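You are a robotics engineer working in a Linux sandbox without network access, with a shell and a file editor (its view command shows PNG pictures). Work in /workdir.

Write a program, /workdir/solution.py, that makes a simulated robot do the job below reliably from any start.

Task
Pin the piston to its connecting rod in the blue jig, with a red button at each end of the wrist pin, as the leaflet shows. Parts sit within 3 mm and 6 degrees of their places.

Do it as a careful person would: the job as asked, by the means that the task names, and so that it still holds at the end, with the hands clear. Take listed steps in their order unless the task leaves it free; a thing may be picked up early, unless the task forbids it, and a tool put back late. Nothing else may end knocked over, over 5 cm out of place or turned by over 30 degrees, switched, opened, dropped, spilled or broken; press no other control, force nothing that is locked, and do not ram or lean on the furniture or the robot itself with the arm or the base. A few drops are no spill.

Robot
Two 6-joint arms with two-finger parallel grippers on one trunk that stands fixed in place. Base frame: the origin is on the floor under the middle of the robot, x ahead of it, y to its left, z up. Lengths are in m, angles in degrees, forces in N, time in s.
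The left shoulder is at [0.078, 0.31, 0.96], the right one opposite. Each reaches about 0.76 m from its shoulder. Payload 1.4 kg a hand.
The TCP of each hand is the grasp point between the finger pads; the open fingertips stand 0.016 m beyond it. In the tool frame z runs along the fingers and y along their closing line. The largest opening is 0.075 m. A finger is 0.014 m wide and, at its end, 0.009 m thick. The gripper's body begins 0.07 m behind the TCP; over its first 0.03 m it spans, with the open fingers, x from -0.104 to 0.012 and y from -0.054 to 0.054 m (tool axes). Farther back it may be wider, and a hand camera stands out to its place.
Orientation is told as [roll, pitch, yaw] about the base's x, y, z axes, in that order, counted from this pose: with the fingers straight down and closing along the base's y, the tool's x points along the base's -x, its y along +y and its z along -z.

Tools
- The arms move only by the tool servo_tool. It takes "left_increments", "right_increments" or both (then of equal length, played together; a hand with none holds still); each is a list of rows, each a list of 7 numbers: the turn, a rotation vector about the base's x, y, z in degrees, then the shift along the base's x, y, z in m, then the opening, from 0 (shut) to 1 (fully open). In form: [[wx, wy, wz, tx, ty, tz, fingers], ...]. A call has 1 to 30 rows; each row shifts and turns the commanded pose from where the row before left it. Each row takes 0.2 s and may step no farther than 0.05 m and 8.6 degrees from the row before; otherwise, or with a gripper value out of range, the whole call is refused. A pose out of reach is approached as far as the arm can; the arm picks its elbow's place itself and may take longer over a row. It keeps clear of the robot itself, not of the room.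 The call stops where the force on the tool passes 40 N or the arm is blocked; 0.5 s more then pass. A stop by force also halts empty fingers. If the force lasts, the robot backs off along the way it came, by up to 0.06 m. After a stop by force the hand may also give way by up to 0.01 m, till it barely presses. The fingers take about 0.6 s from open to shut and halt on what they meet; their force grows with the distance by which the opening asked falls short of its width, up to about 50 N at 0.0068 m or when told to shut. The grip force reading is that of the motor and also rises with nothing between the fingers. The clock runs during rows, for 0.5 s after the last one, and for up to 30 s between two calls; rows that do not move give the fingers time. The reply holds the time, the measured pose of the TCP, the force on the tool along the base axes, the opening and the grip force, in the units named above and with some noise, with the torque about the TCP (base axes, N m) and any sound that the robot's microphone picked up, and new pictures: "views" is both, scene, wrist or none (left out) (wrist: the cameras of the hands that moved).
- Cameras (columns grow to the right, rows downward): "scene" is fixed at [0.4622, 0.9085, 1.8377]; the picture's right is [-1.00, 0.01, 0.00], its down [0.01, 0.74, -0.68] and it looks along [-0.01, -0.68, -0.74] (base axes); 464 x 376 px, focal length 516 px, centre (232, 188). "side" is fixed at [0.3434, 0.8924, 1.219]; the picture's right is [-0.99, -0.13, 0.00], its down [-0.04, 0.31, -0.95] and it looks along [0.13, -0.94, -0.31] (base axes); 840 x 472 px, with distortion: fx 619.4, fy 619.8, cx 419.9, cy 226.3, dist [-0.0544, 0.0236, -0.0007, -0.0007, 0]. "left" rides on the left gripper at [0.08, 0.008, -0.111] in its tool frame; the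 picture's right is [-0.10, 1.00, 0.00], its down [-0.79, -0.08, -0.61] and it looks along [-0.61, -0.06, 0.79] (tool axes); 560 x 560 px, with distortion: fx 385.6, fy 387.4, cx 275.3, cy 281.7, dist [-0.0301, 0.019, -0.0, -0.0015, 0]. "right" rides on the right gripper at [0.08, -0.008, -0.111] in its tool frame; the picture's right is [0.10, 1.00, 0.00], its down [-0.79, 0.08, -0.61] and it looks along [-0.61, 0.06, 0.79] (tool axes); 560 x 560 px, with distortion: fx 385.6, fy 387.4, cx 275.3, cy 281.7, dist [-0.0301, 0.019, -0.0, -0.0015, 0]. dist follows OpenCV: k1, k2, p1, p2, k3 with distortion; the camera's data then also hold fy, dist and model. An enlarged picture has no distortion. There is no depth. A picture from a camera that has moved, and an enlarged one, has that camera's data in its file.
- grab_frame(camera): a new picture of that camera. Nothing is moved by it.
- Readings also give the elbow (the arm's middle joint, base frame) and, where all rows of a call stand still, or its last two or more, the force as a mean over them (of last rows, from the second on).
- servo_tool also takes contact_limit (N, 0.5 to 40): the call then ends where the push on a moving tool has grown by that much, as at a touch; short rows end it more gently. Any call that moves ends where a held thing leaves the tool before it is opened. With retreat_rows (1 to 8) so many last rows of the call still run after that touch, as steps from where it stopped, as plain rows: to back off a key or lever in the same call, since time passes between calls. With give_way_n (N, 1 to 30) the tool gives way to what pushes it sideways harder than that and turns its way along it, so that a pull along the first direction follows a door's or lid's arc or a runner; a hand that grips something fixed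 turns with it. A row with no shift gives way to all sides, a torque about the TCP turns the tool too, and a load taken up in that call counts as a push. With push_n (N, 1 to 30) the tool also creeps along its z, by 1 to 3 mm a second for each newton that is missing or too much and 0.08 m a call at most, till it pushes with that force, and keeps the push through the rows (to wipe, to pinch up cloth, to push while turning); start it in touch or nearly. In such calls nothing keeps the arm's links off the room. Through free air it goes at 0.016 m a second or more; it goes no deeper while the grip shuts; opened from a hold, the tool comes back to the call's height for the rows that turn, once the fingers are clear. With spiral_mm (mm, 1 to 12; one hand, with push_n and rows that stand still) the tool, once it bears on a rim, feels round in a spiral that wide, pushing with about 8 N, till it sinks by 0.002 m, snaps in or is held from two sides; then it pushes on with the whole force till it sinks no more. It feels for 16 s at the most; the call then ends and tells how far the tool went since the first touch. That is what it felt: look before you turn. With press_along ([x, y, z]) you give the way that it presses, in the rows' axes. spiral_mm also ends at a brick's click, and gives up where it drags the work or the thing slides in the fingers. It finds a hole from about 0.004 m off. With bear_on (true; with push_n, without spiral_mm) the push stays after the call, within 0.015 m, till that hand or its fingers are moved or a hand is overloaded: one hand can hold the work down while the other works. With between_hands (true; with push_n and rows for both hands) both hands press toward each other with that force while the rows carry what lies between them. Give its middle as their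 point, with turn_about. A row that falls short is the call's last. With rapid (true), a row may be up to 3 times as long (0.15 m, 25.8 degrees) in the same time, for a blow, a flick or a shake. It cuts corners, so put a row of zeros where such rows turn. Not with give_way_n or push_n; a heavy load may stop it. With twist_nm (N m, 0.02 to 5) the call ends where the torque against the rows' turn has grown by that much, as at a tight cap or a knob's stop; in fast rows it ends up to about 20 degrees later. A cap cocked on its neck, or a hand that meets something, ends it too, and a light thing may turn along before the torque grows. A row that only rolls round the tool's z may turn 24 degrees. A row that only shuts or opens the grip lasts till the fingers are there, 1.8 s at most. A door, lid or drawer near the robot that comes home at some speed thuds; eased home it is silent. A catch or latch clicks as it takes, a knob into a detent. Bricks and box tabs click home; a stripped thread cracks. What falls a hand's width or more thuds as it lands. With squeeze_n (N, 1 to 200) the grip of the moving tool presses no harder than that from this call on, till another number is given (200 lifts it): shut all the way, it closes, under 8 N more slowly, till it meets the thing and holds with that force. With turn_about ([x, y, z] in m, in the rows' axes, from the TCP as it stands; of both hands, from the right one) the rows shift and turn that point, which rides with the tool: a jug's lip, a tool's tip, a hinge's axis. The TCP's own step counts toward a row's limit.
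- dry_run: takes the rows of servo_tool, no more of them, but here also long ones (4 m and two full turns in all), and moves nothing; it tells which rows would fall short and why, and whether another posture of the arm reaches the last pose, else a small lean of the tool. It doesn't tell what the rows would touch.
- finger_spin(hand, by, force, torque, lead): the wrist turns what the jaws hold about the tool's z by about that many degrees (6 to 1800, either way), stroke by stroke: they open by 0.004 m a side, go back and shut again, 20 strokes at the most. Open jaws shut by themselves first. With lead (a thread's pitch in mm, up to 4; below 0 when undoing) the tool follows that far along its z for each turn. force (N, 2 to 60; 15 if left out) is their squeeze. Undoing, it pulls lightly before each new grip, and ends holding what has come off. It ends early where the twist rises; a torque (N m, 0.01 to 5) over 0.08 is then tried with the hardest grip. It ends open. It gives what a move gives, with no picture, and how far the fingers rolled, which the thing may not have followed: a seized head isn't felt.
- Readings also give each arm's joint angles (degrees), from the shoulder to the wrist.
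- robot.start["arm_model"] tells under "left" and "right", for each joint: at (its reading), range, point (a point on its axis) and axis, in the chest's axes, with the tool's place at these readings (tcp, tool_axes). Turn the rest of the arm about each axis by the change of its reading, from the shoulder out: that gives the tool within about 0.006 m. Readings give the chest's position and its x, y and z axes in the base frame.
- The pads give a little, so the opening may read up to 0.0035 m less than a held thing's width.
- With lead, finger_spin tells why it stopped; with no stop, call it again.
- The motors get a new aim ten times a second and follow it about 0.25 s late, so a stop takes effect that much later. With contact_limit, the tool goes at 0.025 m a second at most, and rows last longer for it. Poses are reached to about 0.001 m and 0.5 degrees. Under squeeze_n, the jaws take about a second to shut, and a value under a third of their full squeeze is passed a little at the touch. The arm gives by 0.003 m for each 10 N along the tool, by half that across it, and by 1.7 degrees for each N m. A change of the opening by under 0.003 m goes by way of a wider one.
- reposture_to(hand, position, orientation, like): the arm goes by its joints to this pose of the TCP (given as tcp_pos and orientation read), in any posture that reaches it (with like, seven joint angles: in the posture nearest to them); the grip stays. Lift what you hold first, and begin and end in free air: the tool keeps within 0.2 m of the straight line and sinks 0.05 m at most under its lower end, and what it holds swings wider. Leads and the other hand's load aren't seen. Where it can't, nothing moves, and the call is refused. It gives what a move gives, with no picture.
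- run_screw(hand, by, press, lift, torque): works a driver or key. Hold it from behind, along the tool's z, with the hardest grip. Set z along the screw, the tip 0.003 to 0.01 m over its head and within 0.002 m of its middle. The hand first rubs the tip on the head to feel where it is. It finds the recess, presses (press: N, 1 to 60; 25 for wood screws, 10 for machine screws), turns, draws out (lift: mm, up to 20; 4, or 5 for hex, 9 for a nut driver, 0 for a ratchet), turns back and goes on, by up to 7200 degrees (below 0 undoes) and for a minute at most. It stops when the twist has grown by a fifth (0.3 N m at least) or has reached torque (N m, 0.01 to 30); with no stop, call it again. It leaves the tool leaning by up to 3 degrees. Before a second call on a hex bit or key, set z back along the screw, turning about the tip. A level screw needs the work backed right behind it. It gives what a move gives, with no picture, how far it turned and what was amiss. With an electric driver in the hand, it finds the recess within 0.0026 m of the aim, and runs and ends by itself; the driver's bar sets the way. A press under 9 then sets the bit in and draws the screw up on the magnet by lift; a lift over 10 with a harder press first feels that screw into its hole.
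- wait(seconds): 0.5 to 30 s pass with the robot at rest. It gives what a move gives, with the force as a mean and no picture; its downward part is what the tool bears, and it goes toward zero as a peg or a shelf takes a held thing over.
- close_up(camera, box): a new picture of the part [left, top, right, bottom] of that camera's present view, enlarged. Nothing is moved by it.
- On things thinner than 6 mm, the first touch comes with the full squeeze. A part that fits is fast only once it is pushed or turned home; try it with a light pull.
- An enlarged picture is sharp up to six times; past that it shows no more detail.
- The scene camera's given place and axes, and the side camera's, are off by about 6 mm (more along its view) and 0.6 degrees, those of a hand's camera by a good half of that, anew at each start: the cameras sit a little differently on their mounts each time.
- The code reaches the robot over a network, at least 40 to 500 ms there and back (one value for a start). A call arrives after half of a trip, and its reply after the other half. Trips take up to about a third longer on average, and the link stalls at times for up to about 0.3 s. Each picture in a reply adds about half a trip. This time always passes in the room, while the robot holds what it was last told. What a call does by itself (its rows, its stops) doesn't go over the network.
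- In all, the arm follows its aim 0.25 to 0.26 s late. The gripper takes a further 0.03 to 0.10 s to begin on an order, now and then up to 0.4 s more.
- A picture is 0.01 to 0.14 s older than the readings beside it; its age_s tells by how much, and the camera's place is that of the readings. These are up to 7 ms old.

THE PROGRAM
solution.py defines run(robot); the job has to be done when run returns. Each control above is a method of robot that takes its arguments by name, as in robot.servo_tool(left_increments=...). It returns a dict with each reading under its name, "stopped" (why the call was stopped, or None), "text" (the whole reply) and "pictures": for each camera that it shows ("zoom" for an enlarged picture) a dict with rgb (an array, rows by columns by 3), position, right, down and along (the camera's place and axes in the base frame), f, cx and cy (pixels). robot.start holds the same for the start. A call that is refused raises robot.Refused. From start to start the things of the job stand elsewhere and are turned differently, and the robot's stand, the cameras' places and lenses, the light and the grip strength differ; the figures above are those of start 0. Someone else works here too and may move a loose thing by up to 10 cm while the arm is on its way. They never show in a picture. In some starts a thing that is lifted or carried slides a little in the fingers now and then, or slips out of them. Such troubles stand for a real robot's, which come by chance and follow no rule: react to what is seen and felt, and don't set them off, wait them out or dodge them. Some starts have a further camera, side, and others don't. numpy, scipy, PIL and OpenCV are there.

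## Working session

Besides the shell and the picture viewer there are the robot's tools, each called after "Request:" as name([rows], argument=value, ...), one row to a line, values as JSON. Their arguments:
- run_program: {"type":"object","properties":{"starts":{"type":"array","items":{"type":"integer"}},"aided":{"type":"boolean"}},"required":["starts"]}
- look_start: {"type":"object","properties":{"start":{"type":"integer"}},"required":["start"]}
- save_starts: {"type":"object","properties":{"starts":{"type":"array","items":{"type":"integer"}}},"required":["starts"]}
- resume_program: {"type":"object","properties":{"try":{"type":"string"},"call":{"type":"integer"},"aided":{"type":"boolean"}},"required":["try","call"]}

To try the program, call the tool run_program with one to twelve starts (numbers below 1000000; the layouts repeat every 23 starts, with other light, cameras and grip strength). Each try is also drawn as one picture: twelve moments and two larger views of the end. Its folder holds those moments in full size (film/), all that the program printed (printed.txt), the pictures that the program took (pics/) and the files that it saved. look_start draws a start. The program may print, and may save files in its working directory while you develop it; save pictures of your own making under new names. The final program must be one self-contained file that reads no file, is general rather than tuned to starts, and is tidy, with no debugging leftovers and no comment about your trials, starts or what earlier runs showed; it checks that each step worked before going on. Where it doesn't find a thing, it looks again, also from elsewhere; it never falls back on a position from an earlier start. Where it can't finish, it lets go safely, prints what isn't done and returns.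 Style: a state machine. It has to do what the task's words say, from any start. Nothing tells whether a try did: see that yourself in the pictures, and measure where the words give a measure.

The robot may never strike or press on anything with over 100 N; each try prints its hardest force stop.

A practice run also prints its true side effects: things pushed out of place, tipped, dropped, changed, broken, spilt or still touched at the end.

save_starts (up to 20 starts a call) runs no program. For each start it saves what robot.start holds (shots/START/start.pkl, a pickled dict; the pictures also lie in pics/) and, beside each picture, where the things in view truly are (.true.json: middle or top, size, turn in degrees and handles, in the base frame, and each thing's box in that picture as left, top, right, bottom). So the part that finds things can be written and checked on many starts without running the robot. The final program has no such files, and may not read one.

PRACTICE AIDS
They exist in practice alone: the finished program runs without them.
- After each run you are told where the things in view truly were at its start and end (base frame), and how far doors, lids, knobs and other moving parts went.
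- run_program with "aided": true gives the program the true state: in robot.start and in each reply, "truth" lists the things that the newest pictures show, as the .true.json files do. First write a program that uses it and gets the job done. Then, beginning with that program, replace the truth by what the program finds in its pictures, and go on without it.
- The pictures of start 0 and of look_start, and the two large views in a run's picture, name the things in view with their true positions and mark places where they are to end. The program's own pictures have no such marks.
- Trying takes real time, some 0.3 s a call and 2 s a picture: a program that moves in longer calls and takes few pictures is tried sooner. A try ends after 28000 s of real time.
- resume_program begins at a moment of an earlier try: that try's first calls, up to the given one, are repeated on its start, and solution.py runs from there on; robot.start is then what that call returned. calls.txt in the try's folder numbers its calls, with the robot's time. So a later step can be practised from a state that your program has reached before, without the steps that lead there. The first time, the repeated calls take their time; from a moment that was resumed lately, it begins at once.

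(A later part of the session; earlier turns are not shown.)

```bash
cd /workdir; export OMP_NUM_THREADS=1; cat dev/x4.py; python3 dev/x4.py 037; python3 dev/x4.py 038
```

```text
import re,glob,sys
for f in sum((sorted(glob.glob(f'/workdir/runs/{a}*/log.txt')) for a in sys.argv[1:]),[]):
    st=None; sp=None; route=way=last=''
    for l in open(f):
        m=re.match(r'== (\w+) #(\d+) t=(\d+) cpu=(\d+) step (\d)',l)
        if m: st,sp,n=m[1],int(m[5]),m[2]; continue
        if sp!=2: continue
        if l.startswith('  route'): route=l.split('|')[-1].strip().split('->'); route=route[0].split('(')[0][-7:]+route[1]
        if l.startswith('  way') and 'lack' in l and st in('present','fetch'): way=l[6]+l.split(' to ',1)[1].split(')')[0]+')'
        if 'offset' in l:
            v=re.sub(r' +',' ',l.replace('offset depth','').replace('(mouth 36) aside','').strip())
            if st=='check': print(f[-16:-8],n,route,way,'|',last,'|',v)
            last=v
start162 247  r w51 (0.56 -0.03 lean 40 to -1) l(0.51 0.19 lean 26 to -45) | 0.5 [ 0. 0.1 -0.4] tilt 0.1 | 0.5 [ 0. 0.1 -0.7] tilt 0.3
start164 256  r w25 (0.56 -0.01 lean 51 to 89) l(0.36 0.05 lean 48 to 0) | 0.6 [ 0. 0.8 -0.2] tilt 0.3 | 0.9 [ 0. 2.2 -0.6] tilt 0.5
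start164 288  r w25 (0.56 -0.02 lean 50 to 90) l(0.36 0.05 lean 48 to 0) | -0.2 [0. 0.1 0.4] tilt 0.7 | 0.4 [ 0. 3.3 -0.7] tilt 0.4
start164 315  r w25 (0.56 -0.02 lean 50 to 90) l(0.52 0.18 lean 48 to -75) | 0.3 [ 0. 0.2 -0.6] tilt 0.7 | 2.8 [ 0. 2.4 -0.9] tilt 1.3
start164 351  r w25 (0.56 -0.02 lean 50 to 90) l(0.36 0.05 lean 48 to 0) | -0.2 [0. 0.1 0.2] tilt 0.5 | 0.3 [ 0. 2.8 -0.6] tilt 0.8
start164 379  r w25 (0.56 -0.02 lean 50 to 90) l(0.36 0.05 lean 48 to 0) | -0.2 [0. 0.7 0. ] tilt 0.4 | 0.4 [ 0. 2.8 -0.7] tilt 0.9
start164 424  r w25 (0.56 -0.02 lean 50 to 90) l(0.52 0.18 lean 48 to -75) | 0.8 [ 0. -0.4 -0. ] tilt 0.4 | 3.3 [ 0. 1.1 -0.9] tilt 0.9
start168 204  r w51 (0.50 0.03 lean 40 to -1) l(0.45 0.24 lean 26 to -45) | -0.3 [ 0. -0.3 -0.4] tilt 0.3 | -0.2 [ 0. -0.1 -0.7] tilt 0.4
start169 625  r w25 (0.52 -0.02 lean 30 to 89) l(0.28 0.10 lean 38 to -15) | 0.5 [ 0. -0.6 -0.7] tilt 0.2 | 0.4 [ 0. -0.8 -0.6] tilt 0.3
start171 211  r w25 (0.56 -0.07 lean 51 to 91) l(0.37 -0.01 lean 48 to 0) | 0.8 [ 0. 0.2 -0. ] tilt 0.3 | -0.0 [ 0. 1.5 -0.5] tilt 0.8
start172 200  r w25 (0.51 -0.02 lean 30 to 89) l(0.33 0.09 lean 38 to -15) | 0.4 [ 0. 0.1 -0.6] tilt 0.2 | 0.3 [ 0. -0.4 -0.5] tilt 0.2
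start173 200  r w51 (0.52 -0.02 lean 40 to -0) l(0.46 0.21 lean 26 to -45) | 0.1 [ 0. -0.5 -0.5] tilt 0.3 | 0.1 [ 0. -0.5 -0.8] tilt 0.3
start174 231  r w25 (0.51 -0.07 lean 20 to 90) l(0.27 0.06 lean 38 to -15) | -0.2 [ 0. -0.4 -0.7] tilt 0.4 | -0.6 [ 0. -0.7 -0.4] tilt 0.5
start175 168  r w52 (0.57 -0.03 lean 49 to -0) l(0.49 0.16 lean 26 to -30) | 0.1 [ 0. 0. -0.8] tilt 0.3 | -0.1 [ 0. -0.1 -0.7] tilt 0.2
start176 271  r w25 (0.56 -0.06 lean 51 to 91) l(0.37 -0.00 lean 48 to 0) | 0.6 [ 0. -0.1 -0.3] tilt 0.3 | 0.2 [ 0. 0.9 -0.7] tilt 0.6
start179 197  l w51 (0.51 -0.03 lean 42 to -1) l(0.51 -0.08 lean 42 to -1) | 0.3 [ 0. -1. -0.7] tilt 0.4 | -0.2 [ 0. -1.7 -1. ] tilt 0.7
start180 178  r w23 (0.50 -0.10 lean 1 to -45) l(0.26 0.00 lean 38 to -15) | -0.7 [ 0. -0.1 0.4] tilt 0.4 | -0.0 [ 0. 0.5 -0.3] tilt 1.0
start187 261  r w52 (0.51 -0.07 lean 49 to 0) l(0.43 0.12 lean 26 to -30) | 0.4 [ 0. 0.1 -0.4] tilt 0.3 | 0.3 [ 0. 0.1 -0.7] tilt 0.2
start188 210  r w51 (0.55 -0.08 lean 30 to -1) l(0.50 0.14 lean 26 to -45) | 0.5 [ 0. -0. -0.5] tilt 0.2 | 0.5 [ 0. 0.3 -0.8] tilt 0.2
start189 252  r w51 (0.51 -0.07 lean 42 to 0) l(0.44 0.12 lean 26 to -30) | 0.8 [ 0. 0.6 -0.6] tilt 0.5 | 0.5 [ 0. 0.6 -0.7] tilt 0.5
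start192 207  r w25 (0.52 -0.02 lean 30 to 89) l(0.35 0.09 lean 38 to -15) | 0.1 [ 0. -0.5 -0.5] tilt 0.3 | 0.2 [ 0. -0.6 -0.5] tilt 0.3
start195 204  r w25 (0.51 -0.02 lean 30 to 89) l(0.33 0.09 lean 38 to -15) | 0.4 [ 0. 0.5 -0.6] tilt 0.3 | 0.4 [ 0. 0.1 -0.3] tilt 0.2
start197 220  r w25 (0.51 -0.07 lean 20 to 91) l(0.27 0.06 lean 38 to -15) | 0.2 [ 0. -0.1 -0.5] tilt 0.4 | 0.1 [ 0. 0.1 -0.7] tilt 0.3
start200 169  r w51 (0.55 -0.09 lean 30 to -2) l(0.50 0.13 lean 26 to -45) | 0.2 [ 0. -0.8 -0.5] tilt 0.2 | 0.2 [ 0. -0.4 -0.8] tilt 0.2
start203 272  r w23 (0.50 -0.10 lean 0 to -82) l(0.26 0.00 lean 38 to -15) | -0.1 [ 0. 0.4 -0.1] tilt 0.3 | -0.0 [ 0. 0.6 -0.4] tilt 0.6
start204 326  l w52 (0.55 0.02 lean 42 to -2) l(0.55 -0.03 lean 42 to -2) | 0.5 [0. 0.8 3. ] tilt 0.9 | 2.2 [ 0. -1.6 2.1] tilt 0.9
start204 331  l w52 (0.55 0.02 lean 42 to -2) l(0.55 -0.03 lean 42 to -2) | 2.2 [ 0. -1.6 2.1] tilt 0.9 | 1.7 [ 0. 10.8 1.2] tilt 5.0
start205 255  r w52 (0.57 -0.03 lean 40 to -1) l(0.49 0.16 lean 26 to -30) | 0.8 [ 0. -0.1 -0.2] tilt 0.5 | 0.5 [ 0. 0.2 -0.6] tilt 0.4
start206 277  l w25 (0.52 0.08 lean 30 to -92) r(0.51 -0.14 lean 48 to 90) | 2.7 [ 0. -0.1 0.6] tilt 0.3 | 0.9 [ 0. 1.2 -0.2] tilt 0.7
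```

```bash
cd /workdir; grep -nE "^==|route" runs/037_start164/log.txt | sed -n 18,60p | cut -c1-150
```

```text
89:== carry #101 t=379 cpu=107 step 1
91:  route 1.9s l w57 (0.56 0.23 lean 56 to 23)->(0.56 0.23 lean 20 to 60 back) | l w57 (0.56 0.23 lean 30 to 60)->(0.56 0.09 lean 30 to -0)
92:== park #102 t=379 cpu=109 step 1
105:== fetch #118 t=459 cpu=114 step 1
106:  route 2.7s l w57 (0.56 0.23 lean 30 to 63)->(0.56 0.09 lean 30 to -0)
120:== carry #135 t=528 cpu=121 step 1
122:  route 4.2s l w57 (0.55 0.23 lean 30 to 63)->(0.56 0.09 lean 30 to -0)
123:== present #136 t=528 cpu=123 step 1
135:== enter #151 t=592 cpu=128 step 1
169:== lower #184 t=660 cpu=141 step 1
175:== check #190 t=680 cpu=143 step 1
178:== choose #192 t=680 cpu=144 step 2
179:== fetch #192 t=680 cpu=144 step 2
180:  route 0.6s r w25 (0.37 -0.17 lean 50 to 99)->(0.56 -0.02 lean 50 to 90)
190:== carry #202 t=720 cpu=146 step 2
192:  route 0.7s r w25 (0.37 -0.16 lean 52 to 99)->(0.56 -0.01 lean 51 to 89)
193:== present #203 t=720 cpu=147 step 2
210:== slide #220 t=787 cpu=155 step 2
226:== centre #235 t=820 cpu=161 step 2
245:== check #256 t=869 cpu=168 step 2
249:== recover #258 t=869 cpu=169 step 2
251:== choose #259 t=876 cpu=169 step 2
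252:== fetch #259 t=876 cpu=169 step 2
253:  route 1.5s r w25 (0.56 -0.02 lean 50 to 89)->(0.56 -0.02 lean 50 to 90)
269:== centre #273 t=914 cpu=175 step 2
282:== check #288 t=952 cpu=181 step 2
286:== recover #290 t=952 cpu=183 step 2
288:== choose #291 t=959 cpu=183 step 2
289:== fetch #291 t=959 cpu=183 step 2
290:  route 0.6s r w25 (0.56 -0.02 lean 50 to 89)->(0.56 -0.02 lean 50 to 90)
302:== centre #303 t=998 cpu=187 step 2
312:== check #315 t=1029 cpu=191 step 2
316:== recover #317 t=1029 cpu=192 step 2
318:== choose #318 t=1036 cpu=192 step 2
319:== fetch #318 t=1036 cpu=192 step 2
320:  route 0.6s r w25 (0.56 -0.02 lean 50 to 88)->(0.56 -0.02 lean 50 to 90)
332:== centre #330 t=1074 cpu=197 step 2
351:== check #351 t=1122 cpu=204 step 2
355:== recover #353 t=1122 cpu=205 step 2
357:== choose #354 t=1130 cpu=206 step 2
358:== fetch #354 t=1130 cpu=206 step 2
359:  route 0.7s r w25 (0.56 -0.02 lean 50 to 89)->(0.56 -0.02 lean 50 to 90)
371:== centre #364 t=1156 cpu=210 step 2
```

```bash
cd /workdir; wc -l src/*.py; cat src/10_geom.py src/20_shapes.py
```

```text
   219 src/10_geom.py
    94 src/20_shapes.py
   364 src/30_fit.py
   139 src/35_find.py
    80 src/40_kin.py
   179 src/45_arm.py
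   317 src/50_world.py
   245 src/60_plan.py
   446 src/70_job.py
  2083 total
import copy
import functools
import itertools

import cv2
import numpy as np
from scipy import ndimage
from scipy.spatial.distance import cdist
from scipy.spatial.transform import Rotation

MM = 1e-3
X, Y, Z = np.eye(3)


class Setback(Exception):
    """A step did not go as meant."""


# ---------------------------------------------------------------- poses

def unit(v):
    return v / np.maximum(np.linalg.norm(v, axis=-1, keepdims=True), 1e-12)


def turn(axis, degrees):
    return cv2.Rodrigues(unit(np.asarray(axis, float)) * np.radians(degrees))[0]


def rotvec(R):
    return Rotation.from_matrix(R).as_rotvec()


def square_up(R):
    u, _, vt = np.linalg.svd(R)
    return u @ vt


def pose(p=(0, 0, 0), R=None):
    T = np.eye(4)
    T[:3, 3] = p
    if R is not None:
        T[:3, :3] = R
    return T


def inv(T):
    return pose(-T[:3, :3].T @ T[:3, 3], T[:3, :3].T)


def apply(T, points):
    return np.asarray(points) @ T[:3, :3].T + T[:3, 3]


def moved(T, step):
    """T shifted by step[:3] and turned by step[3:] about its own origin."""
    step = np.r_[step, np.zeros(6 - len(step))]
    return pose(T[:3, 3] + step[:3], cv2.Rodrigues(step[3:])[0] @ T[:3, :3])


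def gap(A, B):
    """The step that takes pose A to pose B."""
    return np.r_[B[:3, 3] - A[:3, 3], rotvec(B[:3, :3] @ A[:3, :3].T)]


def swing(a, b):
    """The smallest rotation that takes direction a to direction b."""
    axis = np.cross(a, b)
    if np.linalg.norm(axis) < 1e-9:
        return np.eye(3) if a @ b > 0 else turn(np.cross(a, [0.6, 0.48, 0.64]), 180)
    return turn(axis, np.degrees(np.arctan2(np.linalg.norm(axis), a @ b)))


def angle(a, b):
    return np.degrees(np.arccos(np.clip(unit(a) @ unit(b), -1, 1)))


def heading(v):
    return np.degrees(np.arctan2(v[1], v[0]))


def wrap(degrees, period=360):
    return (degrees + period / 2) % period - period / 2


def spread(shift_mm, turn_degrees):
    """A covariance of a pose from its standard deviations."""
    return np.diag(np.r_[np.ones(3) * shift_mm * MM, np.radians(np.ones(3) * turn_degrees)] ** 2)


def hinged(cov, lever):
    """The same covariance for an origin that lies at lever from the centre of the turns."""
    J = np.eye(6)
    J[:3, 3:] = np.cross(np.eye(3), lever).T
    return J @ cov @ J.T


# ---------------------------------------------------------------- shapes

def circle(r, n=48, centre=(0, 0), span=None):
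    a = np.arange(n) * 2 * np.pi / n if span is None else np.radians(np.linspace(*span, n))
    return np.c_[centre[0] + r * np.cos(a), centre[1] + r * np.sin(a)]


def rectangle(x0, x1, y0, y1, r=0.0):
    if r == 0:
        return np.array([[x1, y1], [x0, y1], [x0, y0], [x1, y0]], float)
    corners = rectangle(x0 + r, x1 - r, y0 + r, y1 - r)
    return np.vstack([circle(r, 4, c, (90 * i, 90 * i + 90)) for i, c in enumerate(corners)])


def ring(outline, level, axis=2):
    return np.insert(np.asarray(outline, float), axis, level, axis=1)


class Shape:
    """Edges for matching pictures and convex solids for hiding and clearance. Built in mm."""

    def __init__(self, skin=-0.3):
        self.skin = skin * MM
        self.edge_list, self.solid_list, self.corner_list = [], [], []

    def loft(self, rings, edges=True, solid=True):
        P = np.array(rings, float) * MM
        Q = np.roll(P, -1, 1)
        area = np.cross(P[0] - P[0].mean(0), Q[0] - P[0].mean(0)).sum(0)
        sign = np.sign(area @ (P[-1].mean(0) - P[0].mean(0)))
        sides = unit(sign * np.cross(Q[1:] - P[:-1], P[1:] - Q[:-1]))
        cap = np.broadcast_to(unit(sign * area), (1, *P.shape[1:]))
        N = np.concatenate([-cap, sides, cap])
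        if edges:
            for group in ((P, Q, N[:-1], N[1:]), (P[:-1], P[1:], np.roll(sides, 1, 1), sides)):
                self.edge_list.append(np.stack(group, -2).reshape(-1, 4, 3))
        if solid:
            normals = np.vstack([N[0, :1], N[-1, :1], sides.reshape(-1, 3)])
            self.solid_list.append(np.c_[normals, (P.reshape(-1, 3) @ normals.T).max(0)])
            self.corner_list.append(P.reshape(-1, 3))
        return self

    def prism(self, outline, low, high, axis=2, **flags):
        return self.loft([ring(outline, low, axis), ring(outline, high, axis)], **flags)

    def box(self, x0, x1, y0, y1, z0, z1, r=0.0, **flags):
        if r == 0:
            return self.prism(rectangle(x0, x1, y0, y1), z0, z1, **flags)
        steps = [(r * (1 - np.sin(a)), r * (1 - np.cos(a))) for a in np.radians([5, 30, 60, 90])]
        levels = [(i, z0 + h) for i, h in steps] + [(i, z1 - h) for i, h in steps[::-1]]
        rings = [ring(rectangle(x0 + i, x1 - i, y0 + i, y1 - i, r - i), z) for i, z in levels]
        i = 0.45 * r
        return self.loft(rings, solid=False).box(x0 + i, x1 - i, y0 + i, y1 - i, z0 + i, z1 - i, edges=False)

    def lathe(self, profile, centre=(0, 0), axis=2, n=48, **flags):
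        return self.loft([ring(circle(r, n, centre), h, axis) for r, h in profile], **flags)

    def line(self, points, normals, every=1):
        """An outline drawn on a face; one that tells little is matched only at every so many of its pieces."""
        P = np.array(points, float) * MM
        N = np.broadcast_to(normals, P.shape)
        self.edge_list.append(np.stack([P, np.roll(P, -1, 0), N, 0 * N], 1)[::every])
        return self

    def done(self):
        E = np.concatenate(self.edge_list)
        self.a, self.b, self.n1, self.n2 = E.transpose(1, 0, 2)
        self.drawn = ~self.n2.any(1)
        self.crease = (self.n1 * self.n2).sum(1) < np.cos(np.radians(33))
        self.planes = np.vstack(self.solid_list)
        self.firsts = np.cumsum([0] + [len(s) for s in self.solid_list[:-1]])
        self.corners = np.vstack(self.corner_list)
        self.middle = (self.corners.min(0) + self.corners.max(0)) / 2
        self.radius = np.linalg.norm(self.corners - self.middle, axis=1).max()
        return self

    def facing(self, eye):
        """The edges that would show from the eye if nothing stood before them."""
        sight = unit(eye - (self.a + self.b) / 2)
        front1, front2 = (self.n1 * sight).sum(1), (self.n2 * sight).sum(1)
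        return np.flatnonzero(np.where(self.drawn, front1 > 0.15, ((front1 > 0) != (front2 > 0)) | self.crease & (front1 > 0)))

    def distance(self, points):
        """A lower bound of the distance to the solids; negative inside."""
        d = points @ self.planes[:, :3].T - self.planes[:, 3]
        return np.maximum.reduceat(d, self.firsts, 1).min(1)

    def hides(self, points, eye, skin=0.15 * MM):
        """Whether the solids, shrunk by skin, stand between each point and the eye."""
        ray = eye - points
        along = np.clip(((self.middle - points) * ray).sum(1) / (ray * ray).sum(1), 0, 1)
        near = np.linalg.norm(points + along[:, None] * ray - self.middle, axis=1) < self.radius - min(skin, 0)
        hidden = np.zeros(len(points), bool)
        if near.any():
            planes = self.planes.astype(np.float32)
            a = points[near].astype(np.float32) @ planes[:, :3].T - (planes[:, 3] - np.float32(skin))
            b = (self.planes[:, :3] @ eye - self.planes[:, 3] + skin).astype(np.float32)
            with np.errstate(divide='ignore', invalid='ignore'):
                t = a / (a - b)
            enter = np.maximum.reduceat(np.where(a > 0, np.where(b > 0, 2, t), 0), self.firsts, 1)
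            leave = np.minimum.reduceat(np.where((b > 0) & (a <= 0), t, 1), self.firsts, 1)
            hidden[near] = (enter < leave).any(1)
        return hidden


class Balls:
    """A rough shape made of balls (x, y, z, radius; in m)."""

    skin = 0.0

    def __init__(self, balls):
        self.centres, self.radii = balls[:, :3], balls[:, 3]
        self.middle = self.centres.mean(0)
        self.radius = (np.linalg.norm(self.centres - self.middle, axis=1) + self.radii).max()

    def distance(self, points):
        return (np.linalg.norm(points[:, None] - self.centres, axis=2) - self.radii).min(1)

    def hides(self, points, eye, skin):
        ray, offset = points - eye, self.centres - eye
        square = (ray * ray).sum(1, keepdims=True)
        along = np.clip(ray @ offset.T / square, 0, 1)
        return ((offset ** 2).sum(1) - along * (2 * ray @ offset.T - along * square) < self.radii ** 2).any(1)


# ---------------------------------------------------------------- the things (mm)

def piston_shape():
    """Origin on the pin's bore; x from crown to skirt, z along the bore."""
    s = Shape().lathe([(50.2, -38.2), (51, -37.4), (51, -18.6)], axis=0, n=72)
    for x in (-33.6, -32.2, -29.1, -27.7, -24.9, -21.0):
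        s.line(ring(circle(51, 72), x, 0), ring(circle(1, 72), 0, 0), every=4)
    boss = [(-18.6, -19.1), (13.3, -19.1), (19.2, -13.2), (19.2, 13.2), (13.3, 19.1), (-18.6, 19.1)]
    for g in (1, -1):
        s.prism(boss, g * 13.1, g * 49.8)
        s.line(ring(circle(12.2), g * 49.8), g * Z).line(ring(circle(12.2), g * 13.1), -g * Z)
        outer, inner = (g * circle(r, 17, span=(-39.8, 39.8)) for r in (51, 46.4))
        s.prism(np.vstack([outer, inner[::-1]]), -18.6, 20.9, axis=0, solid=False)
        for k in range(0, 16, 4):
            s.prism([*outer[k:k + 5:2], 1.003 * inner[k + 4], 1.003 * inner[k]], -18.6, 20.9, axis=0, edges=False)
        arc = g * circle(51, 13, span=(-28, 28))
        patch = np.vstack([ring(arc, -14.1, 0), ring(arc[::-1], 17, 0)])
        s.line(patch, unit(patch * [0, 1, 1]))
        for h in (1, -1):
            s.box(-18.6, 12.8, h * 19.1, h * 40, g * 26.4, g * 30.9)
    return s.done()


def rod_shape():
    """Origin in the middle of the small end; x towards the big end, z along the bores."""
    s = Shape().lathe([(15.9, -12), (17.2, -10.7), (17.2, 10.7), (15.9, 12)])
    side = np.vstack([circle(37, 12, span=(0, 55)), [(21, 44), (-21, 44)], circle(37, 12, span=(125, 180))])
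    s.prism(np.vstack([side[:-1], -side[:-1]]) + [145.4, 0], -12, 12, solid=False)
    s.lathe([(37, -12), (37, 12)], centre=(145.4, 0), n=24, edges=False).box(124.4, 166.4, -44, 44, -12, 12, edges=False)
    flank = np.array([(12, 9), (100.3, 12.8), (118, 24.9)])
    s.prism(np.vstack([flank, flank[::-1] * [1, -1]]), -7.3, 7.3, solid=False)
    for part in (flank[:2], flank[1:]):
        s.prism(np.vstack([part, part[::-1] * [1, -1]]), -7.3, 7.3, edges=False)
    for g in (1, -1):
        for outline in (circle(12.2), circle(13.6), circle(28.1, 64, (145.4, 0))):
            s.line(ring(outline, g * 12), g * Z)
        s.line(ring([(26, -5.3), (98, -8.6), (98, 8.6), (26, 5.3)], g * 7.3), g * Z)
        s.lathe([(6, 166.4), (6, 174)], centre=(g * 36, 0), axis=0, n=6, edges=False)
    return s.done()


def plug_shape(radius, half, chamfer, hole):
    s = Shape().lathe([(radius - chamfer, -half), (radius, chamfer - half), (radius, half - chamfer), (radius - chamfer, half)])
    return s.line(ring(circle(hole), half), Z).line(ring(circle(hole), -half), -Z).done()


def add_seat(s, top):
    """The pads and V-blocks on which the piston lies."""
    s.box(-19.3, 23.6, -20.7, 20.7, top, top + 2.8).box(-38, -19.8, -14.9, 14.9, top, top + 1.5)
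    for g in (1, -1):
        s.prism([(g * 21.2, top), (g * 53.4, top), (g * 53.4, top + 30.1), (g * 50.6, top + 30.1)], -37.6, -20.1, axis=0)
    return s


def jig_shape():
    """Origin under the peg; x towards the platform for the big end."""
    s = add_seat(Shape().box(-59.3, 233.4, -61.3, 61.3, 0, 12.2, 1.5), 12.2)
    s.box(-49.5, -38.7, -29.5, 29.5, 12.2, 34.5, 1.5).box(117.6, 226.5, -51.4, 51.4, 12.2, 51.4, 1)
    for g in (1, -1):
        s.box(117.6, 226.5, g * 47.6, g * 51.3, 51.4, 57)
    s.lathe([(1.95, 15), (1.95, 23.1), (1.15, 23.9)], n=16)
    return s.line(ring(rectangle(127, 217.3, 21.5, 39.8), -51.4, 1), -Y).done()


def cradle_shape():
    return add_seat(Shape().box(-49.2, 34.4, -57.2, 57.2, 0, 7.6, 1.5), 7.6).done()


def strip_shape():
    s = Shape().box(-68.6, 68.6, -20.9, 20.9, 0, 7.6, 1.5).lathe([(6.5, 7.6), (6.5, 21), (4.2, 22.7)], n=24)
    for x in (-47.8, 47.8):
        s.lathe([(1.9, 7.6), (1.9, 15), (1, 16)], centre=(x, 0), n=12)
    return s.done()


FINGER = np.array([(15, -4.7, 7.1, -0.25, 2.65), (-11.4, -28.8, 7.2, 0.8, 7.3), (-28, -42.2, 7.3, 1.5, 14.2),
                   (-45, -72, 8, 2, 26), (-61, -94, 8, 2, 26)])  # z, from x, to x, inner and outer face


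@functools.lru_cache(maxsize=32)
def hand_shape(width):
    """The gripper in its tool frame; only the outline of the fingers' ends is matched."""
    s, h = Shape(skin=-1.5), width / 2
    for g in (1, -1):
        rings = [ring(rectangle(x0, x1, g * (h + inner), g * (h + outer)), z) for z, x0, x1, inner, outer in FINGER]
        s.loft(rings[:3], solid=False)
        for k in range(len(rings) - 1):
            s.loft(rings[k:k + 2], edges=False)
    s.edge_list = [E[E[:, :2, 2].max(1) > FINGER[2, 0] * MM + 1e-6] for E in s.edge_list]
    s.box(-98, 10, -h - 22, h + 22, -70, -55, edges=False).box(-104, 12, -54, 54, -100, -70, edges=False).done()
    s.crease[:] = False
    return s
```

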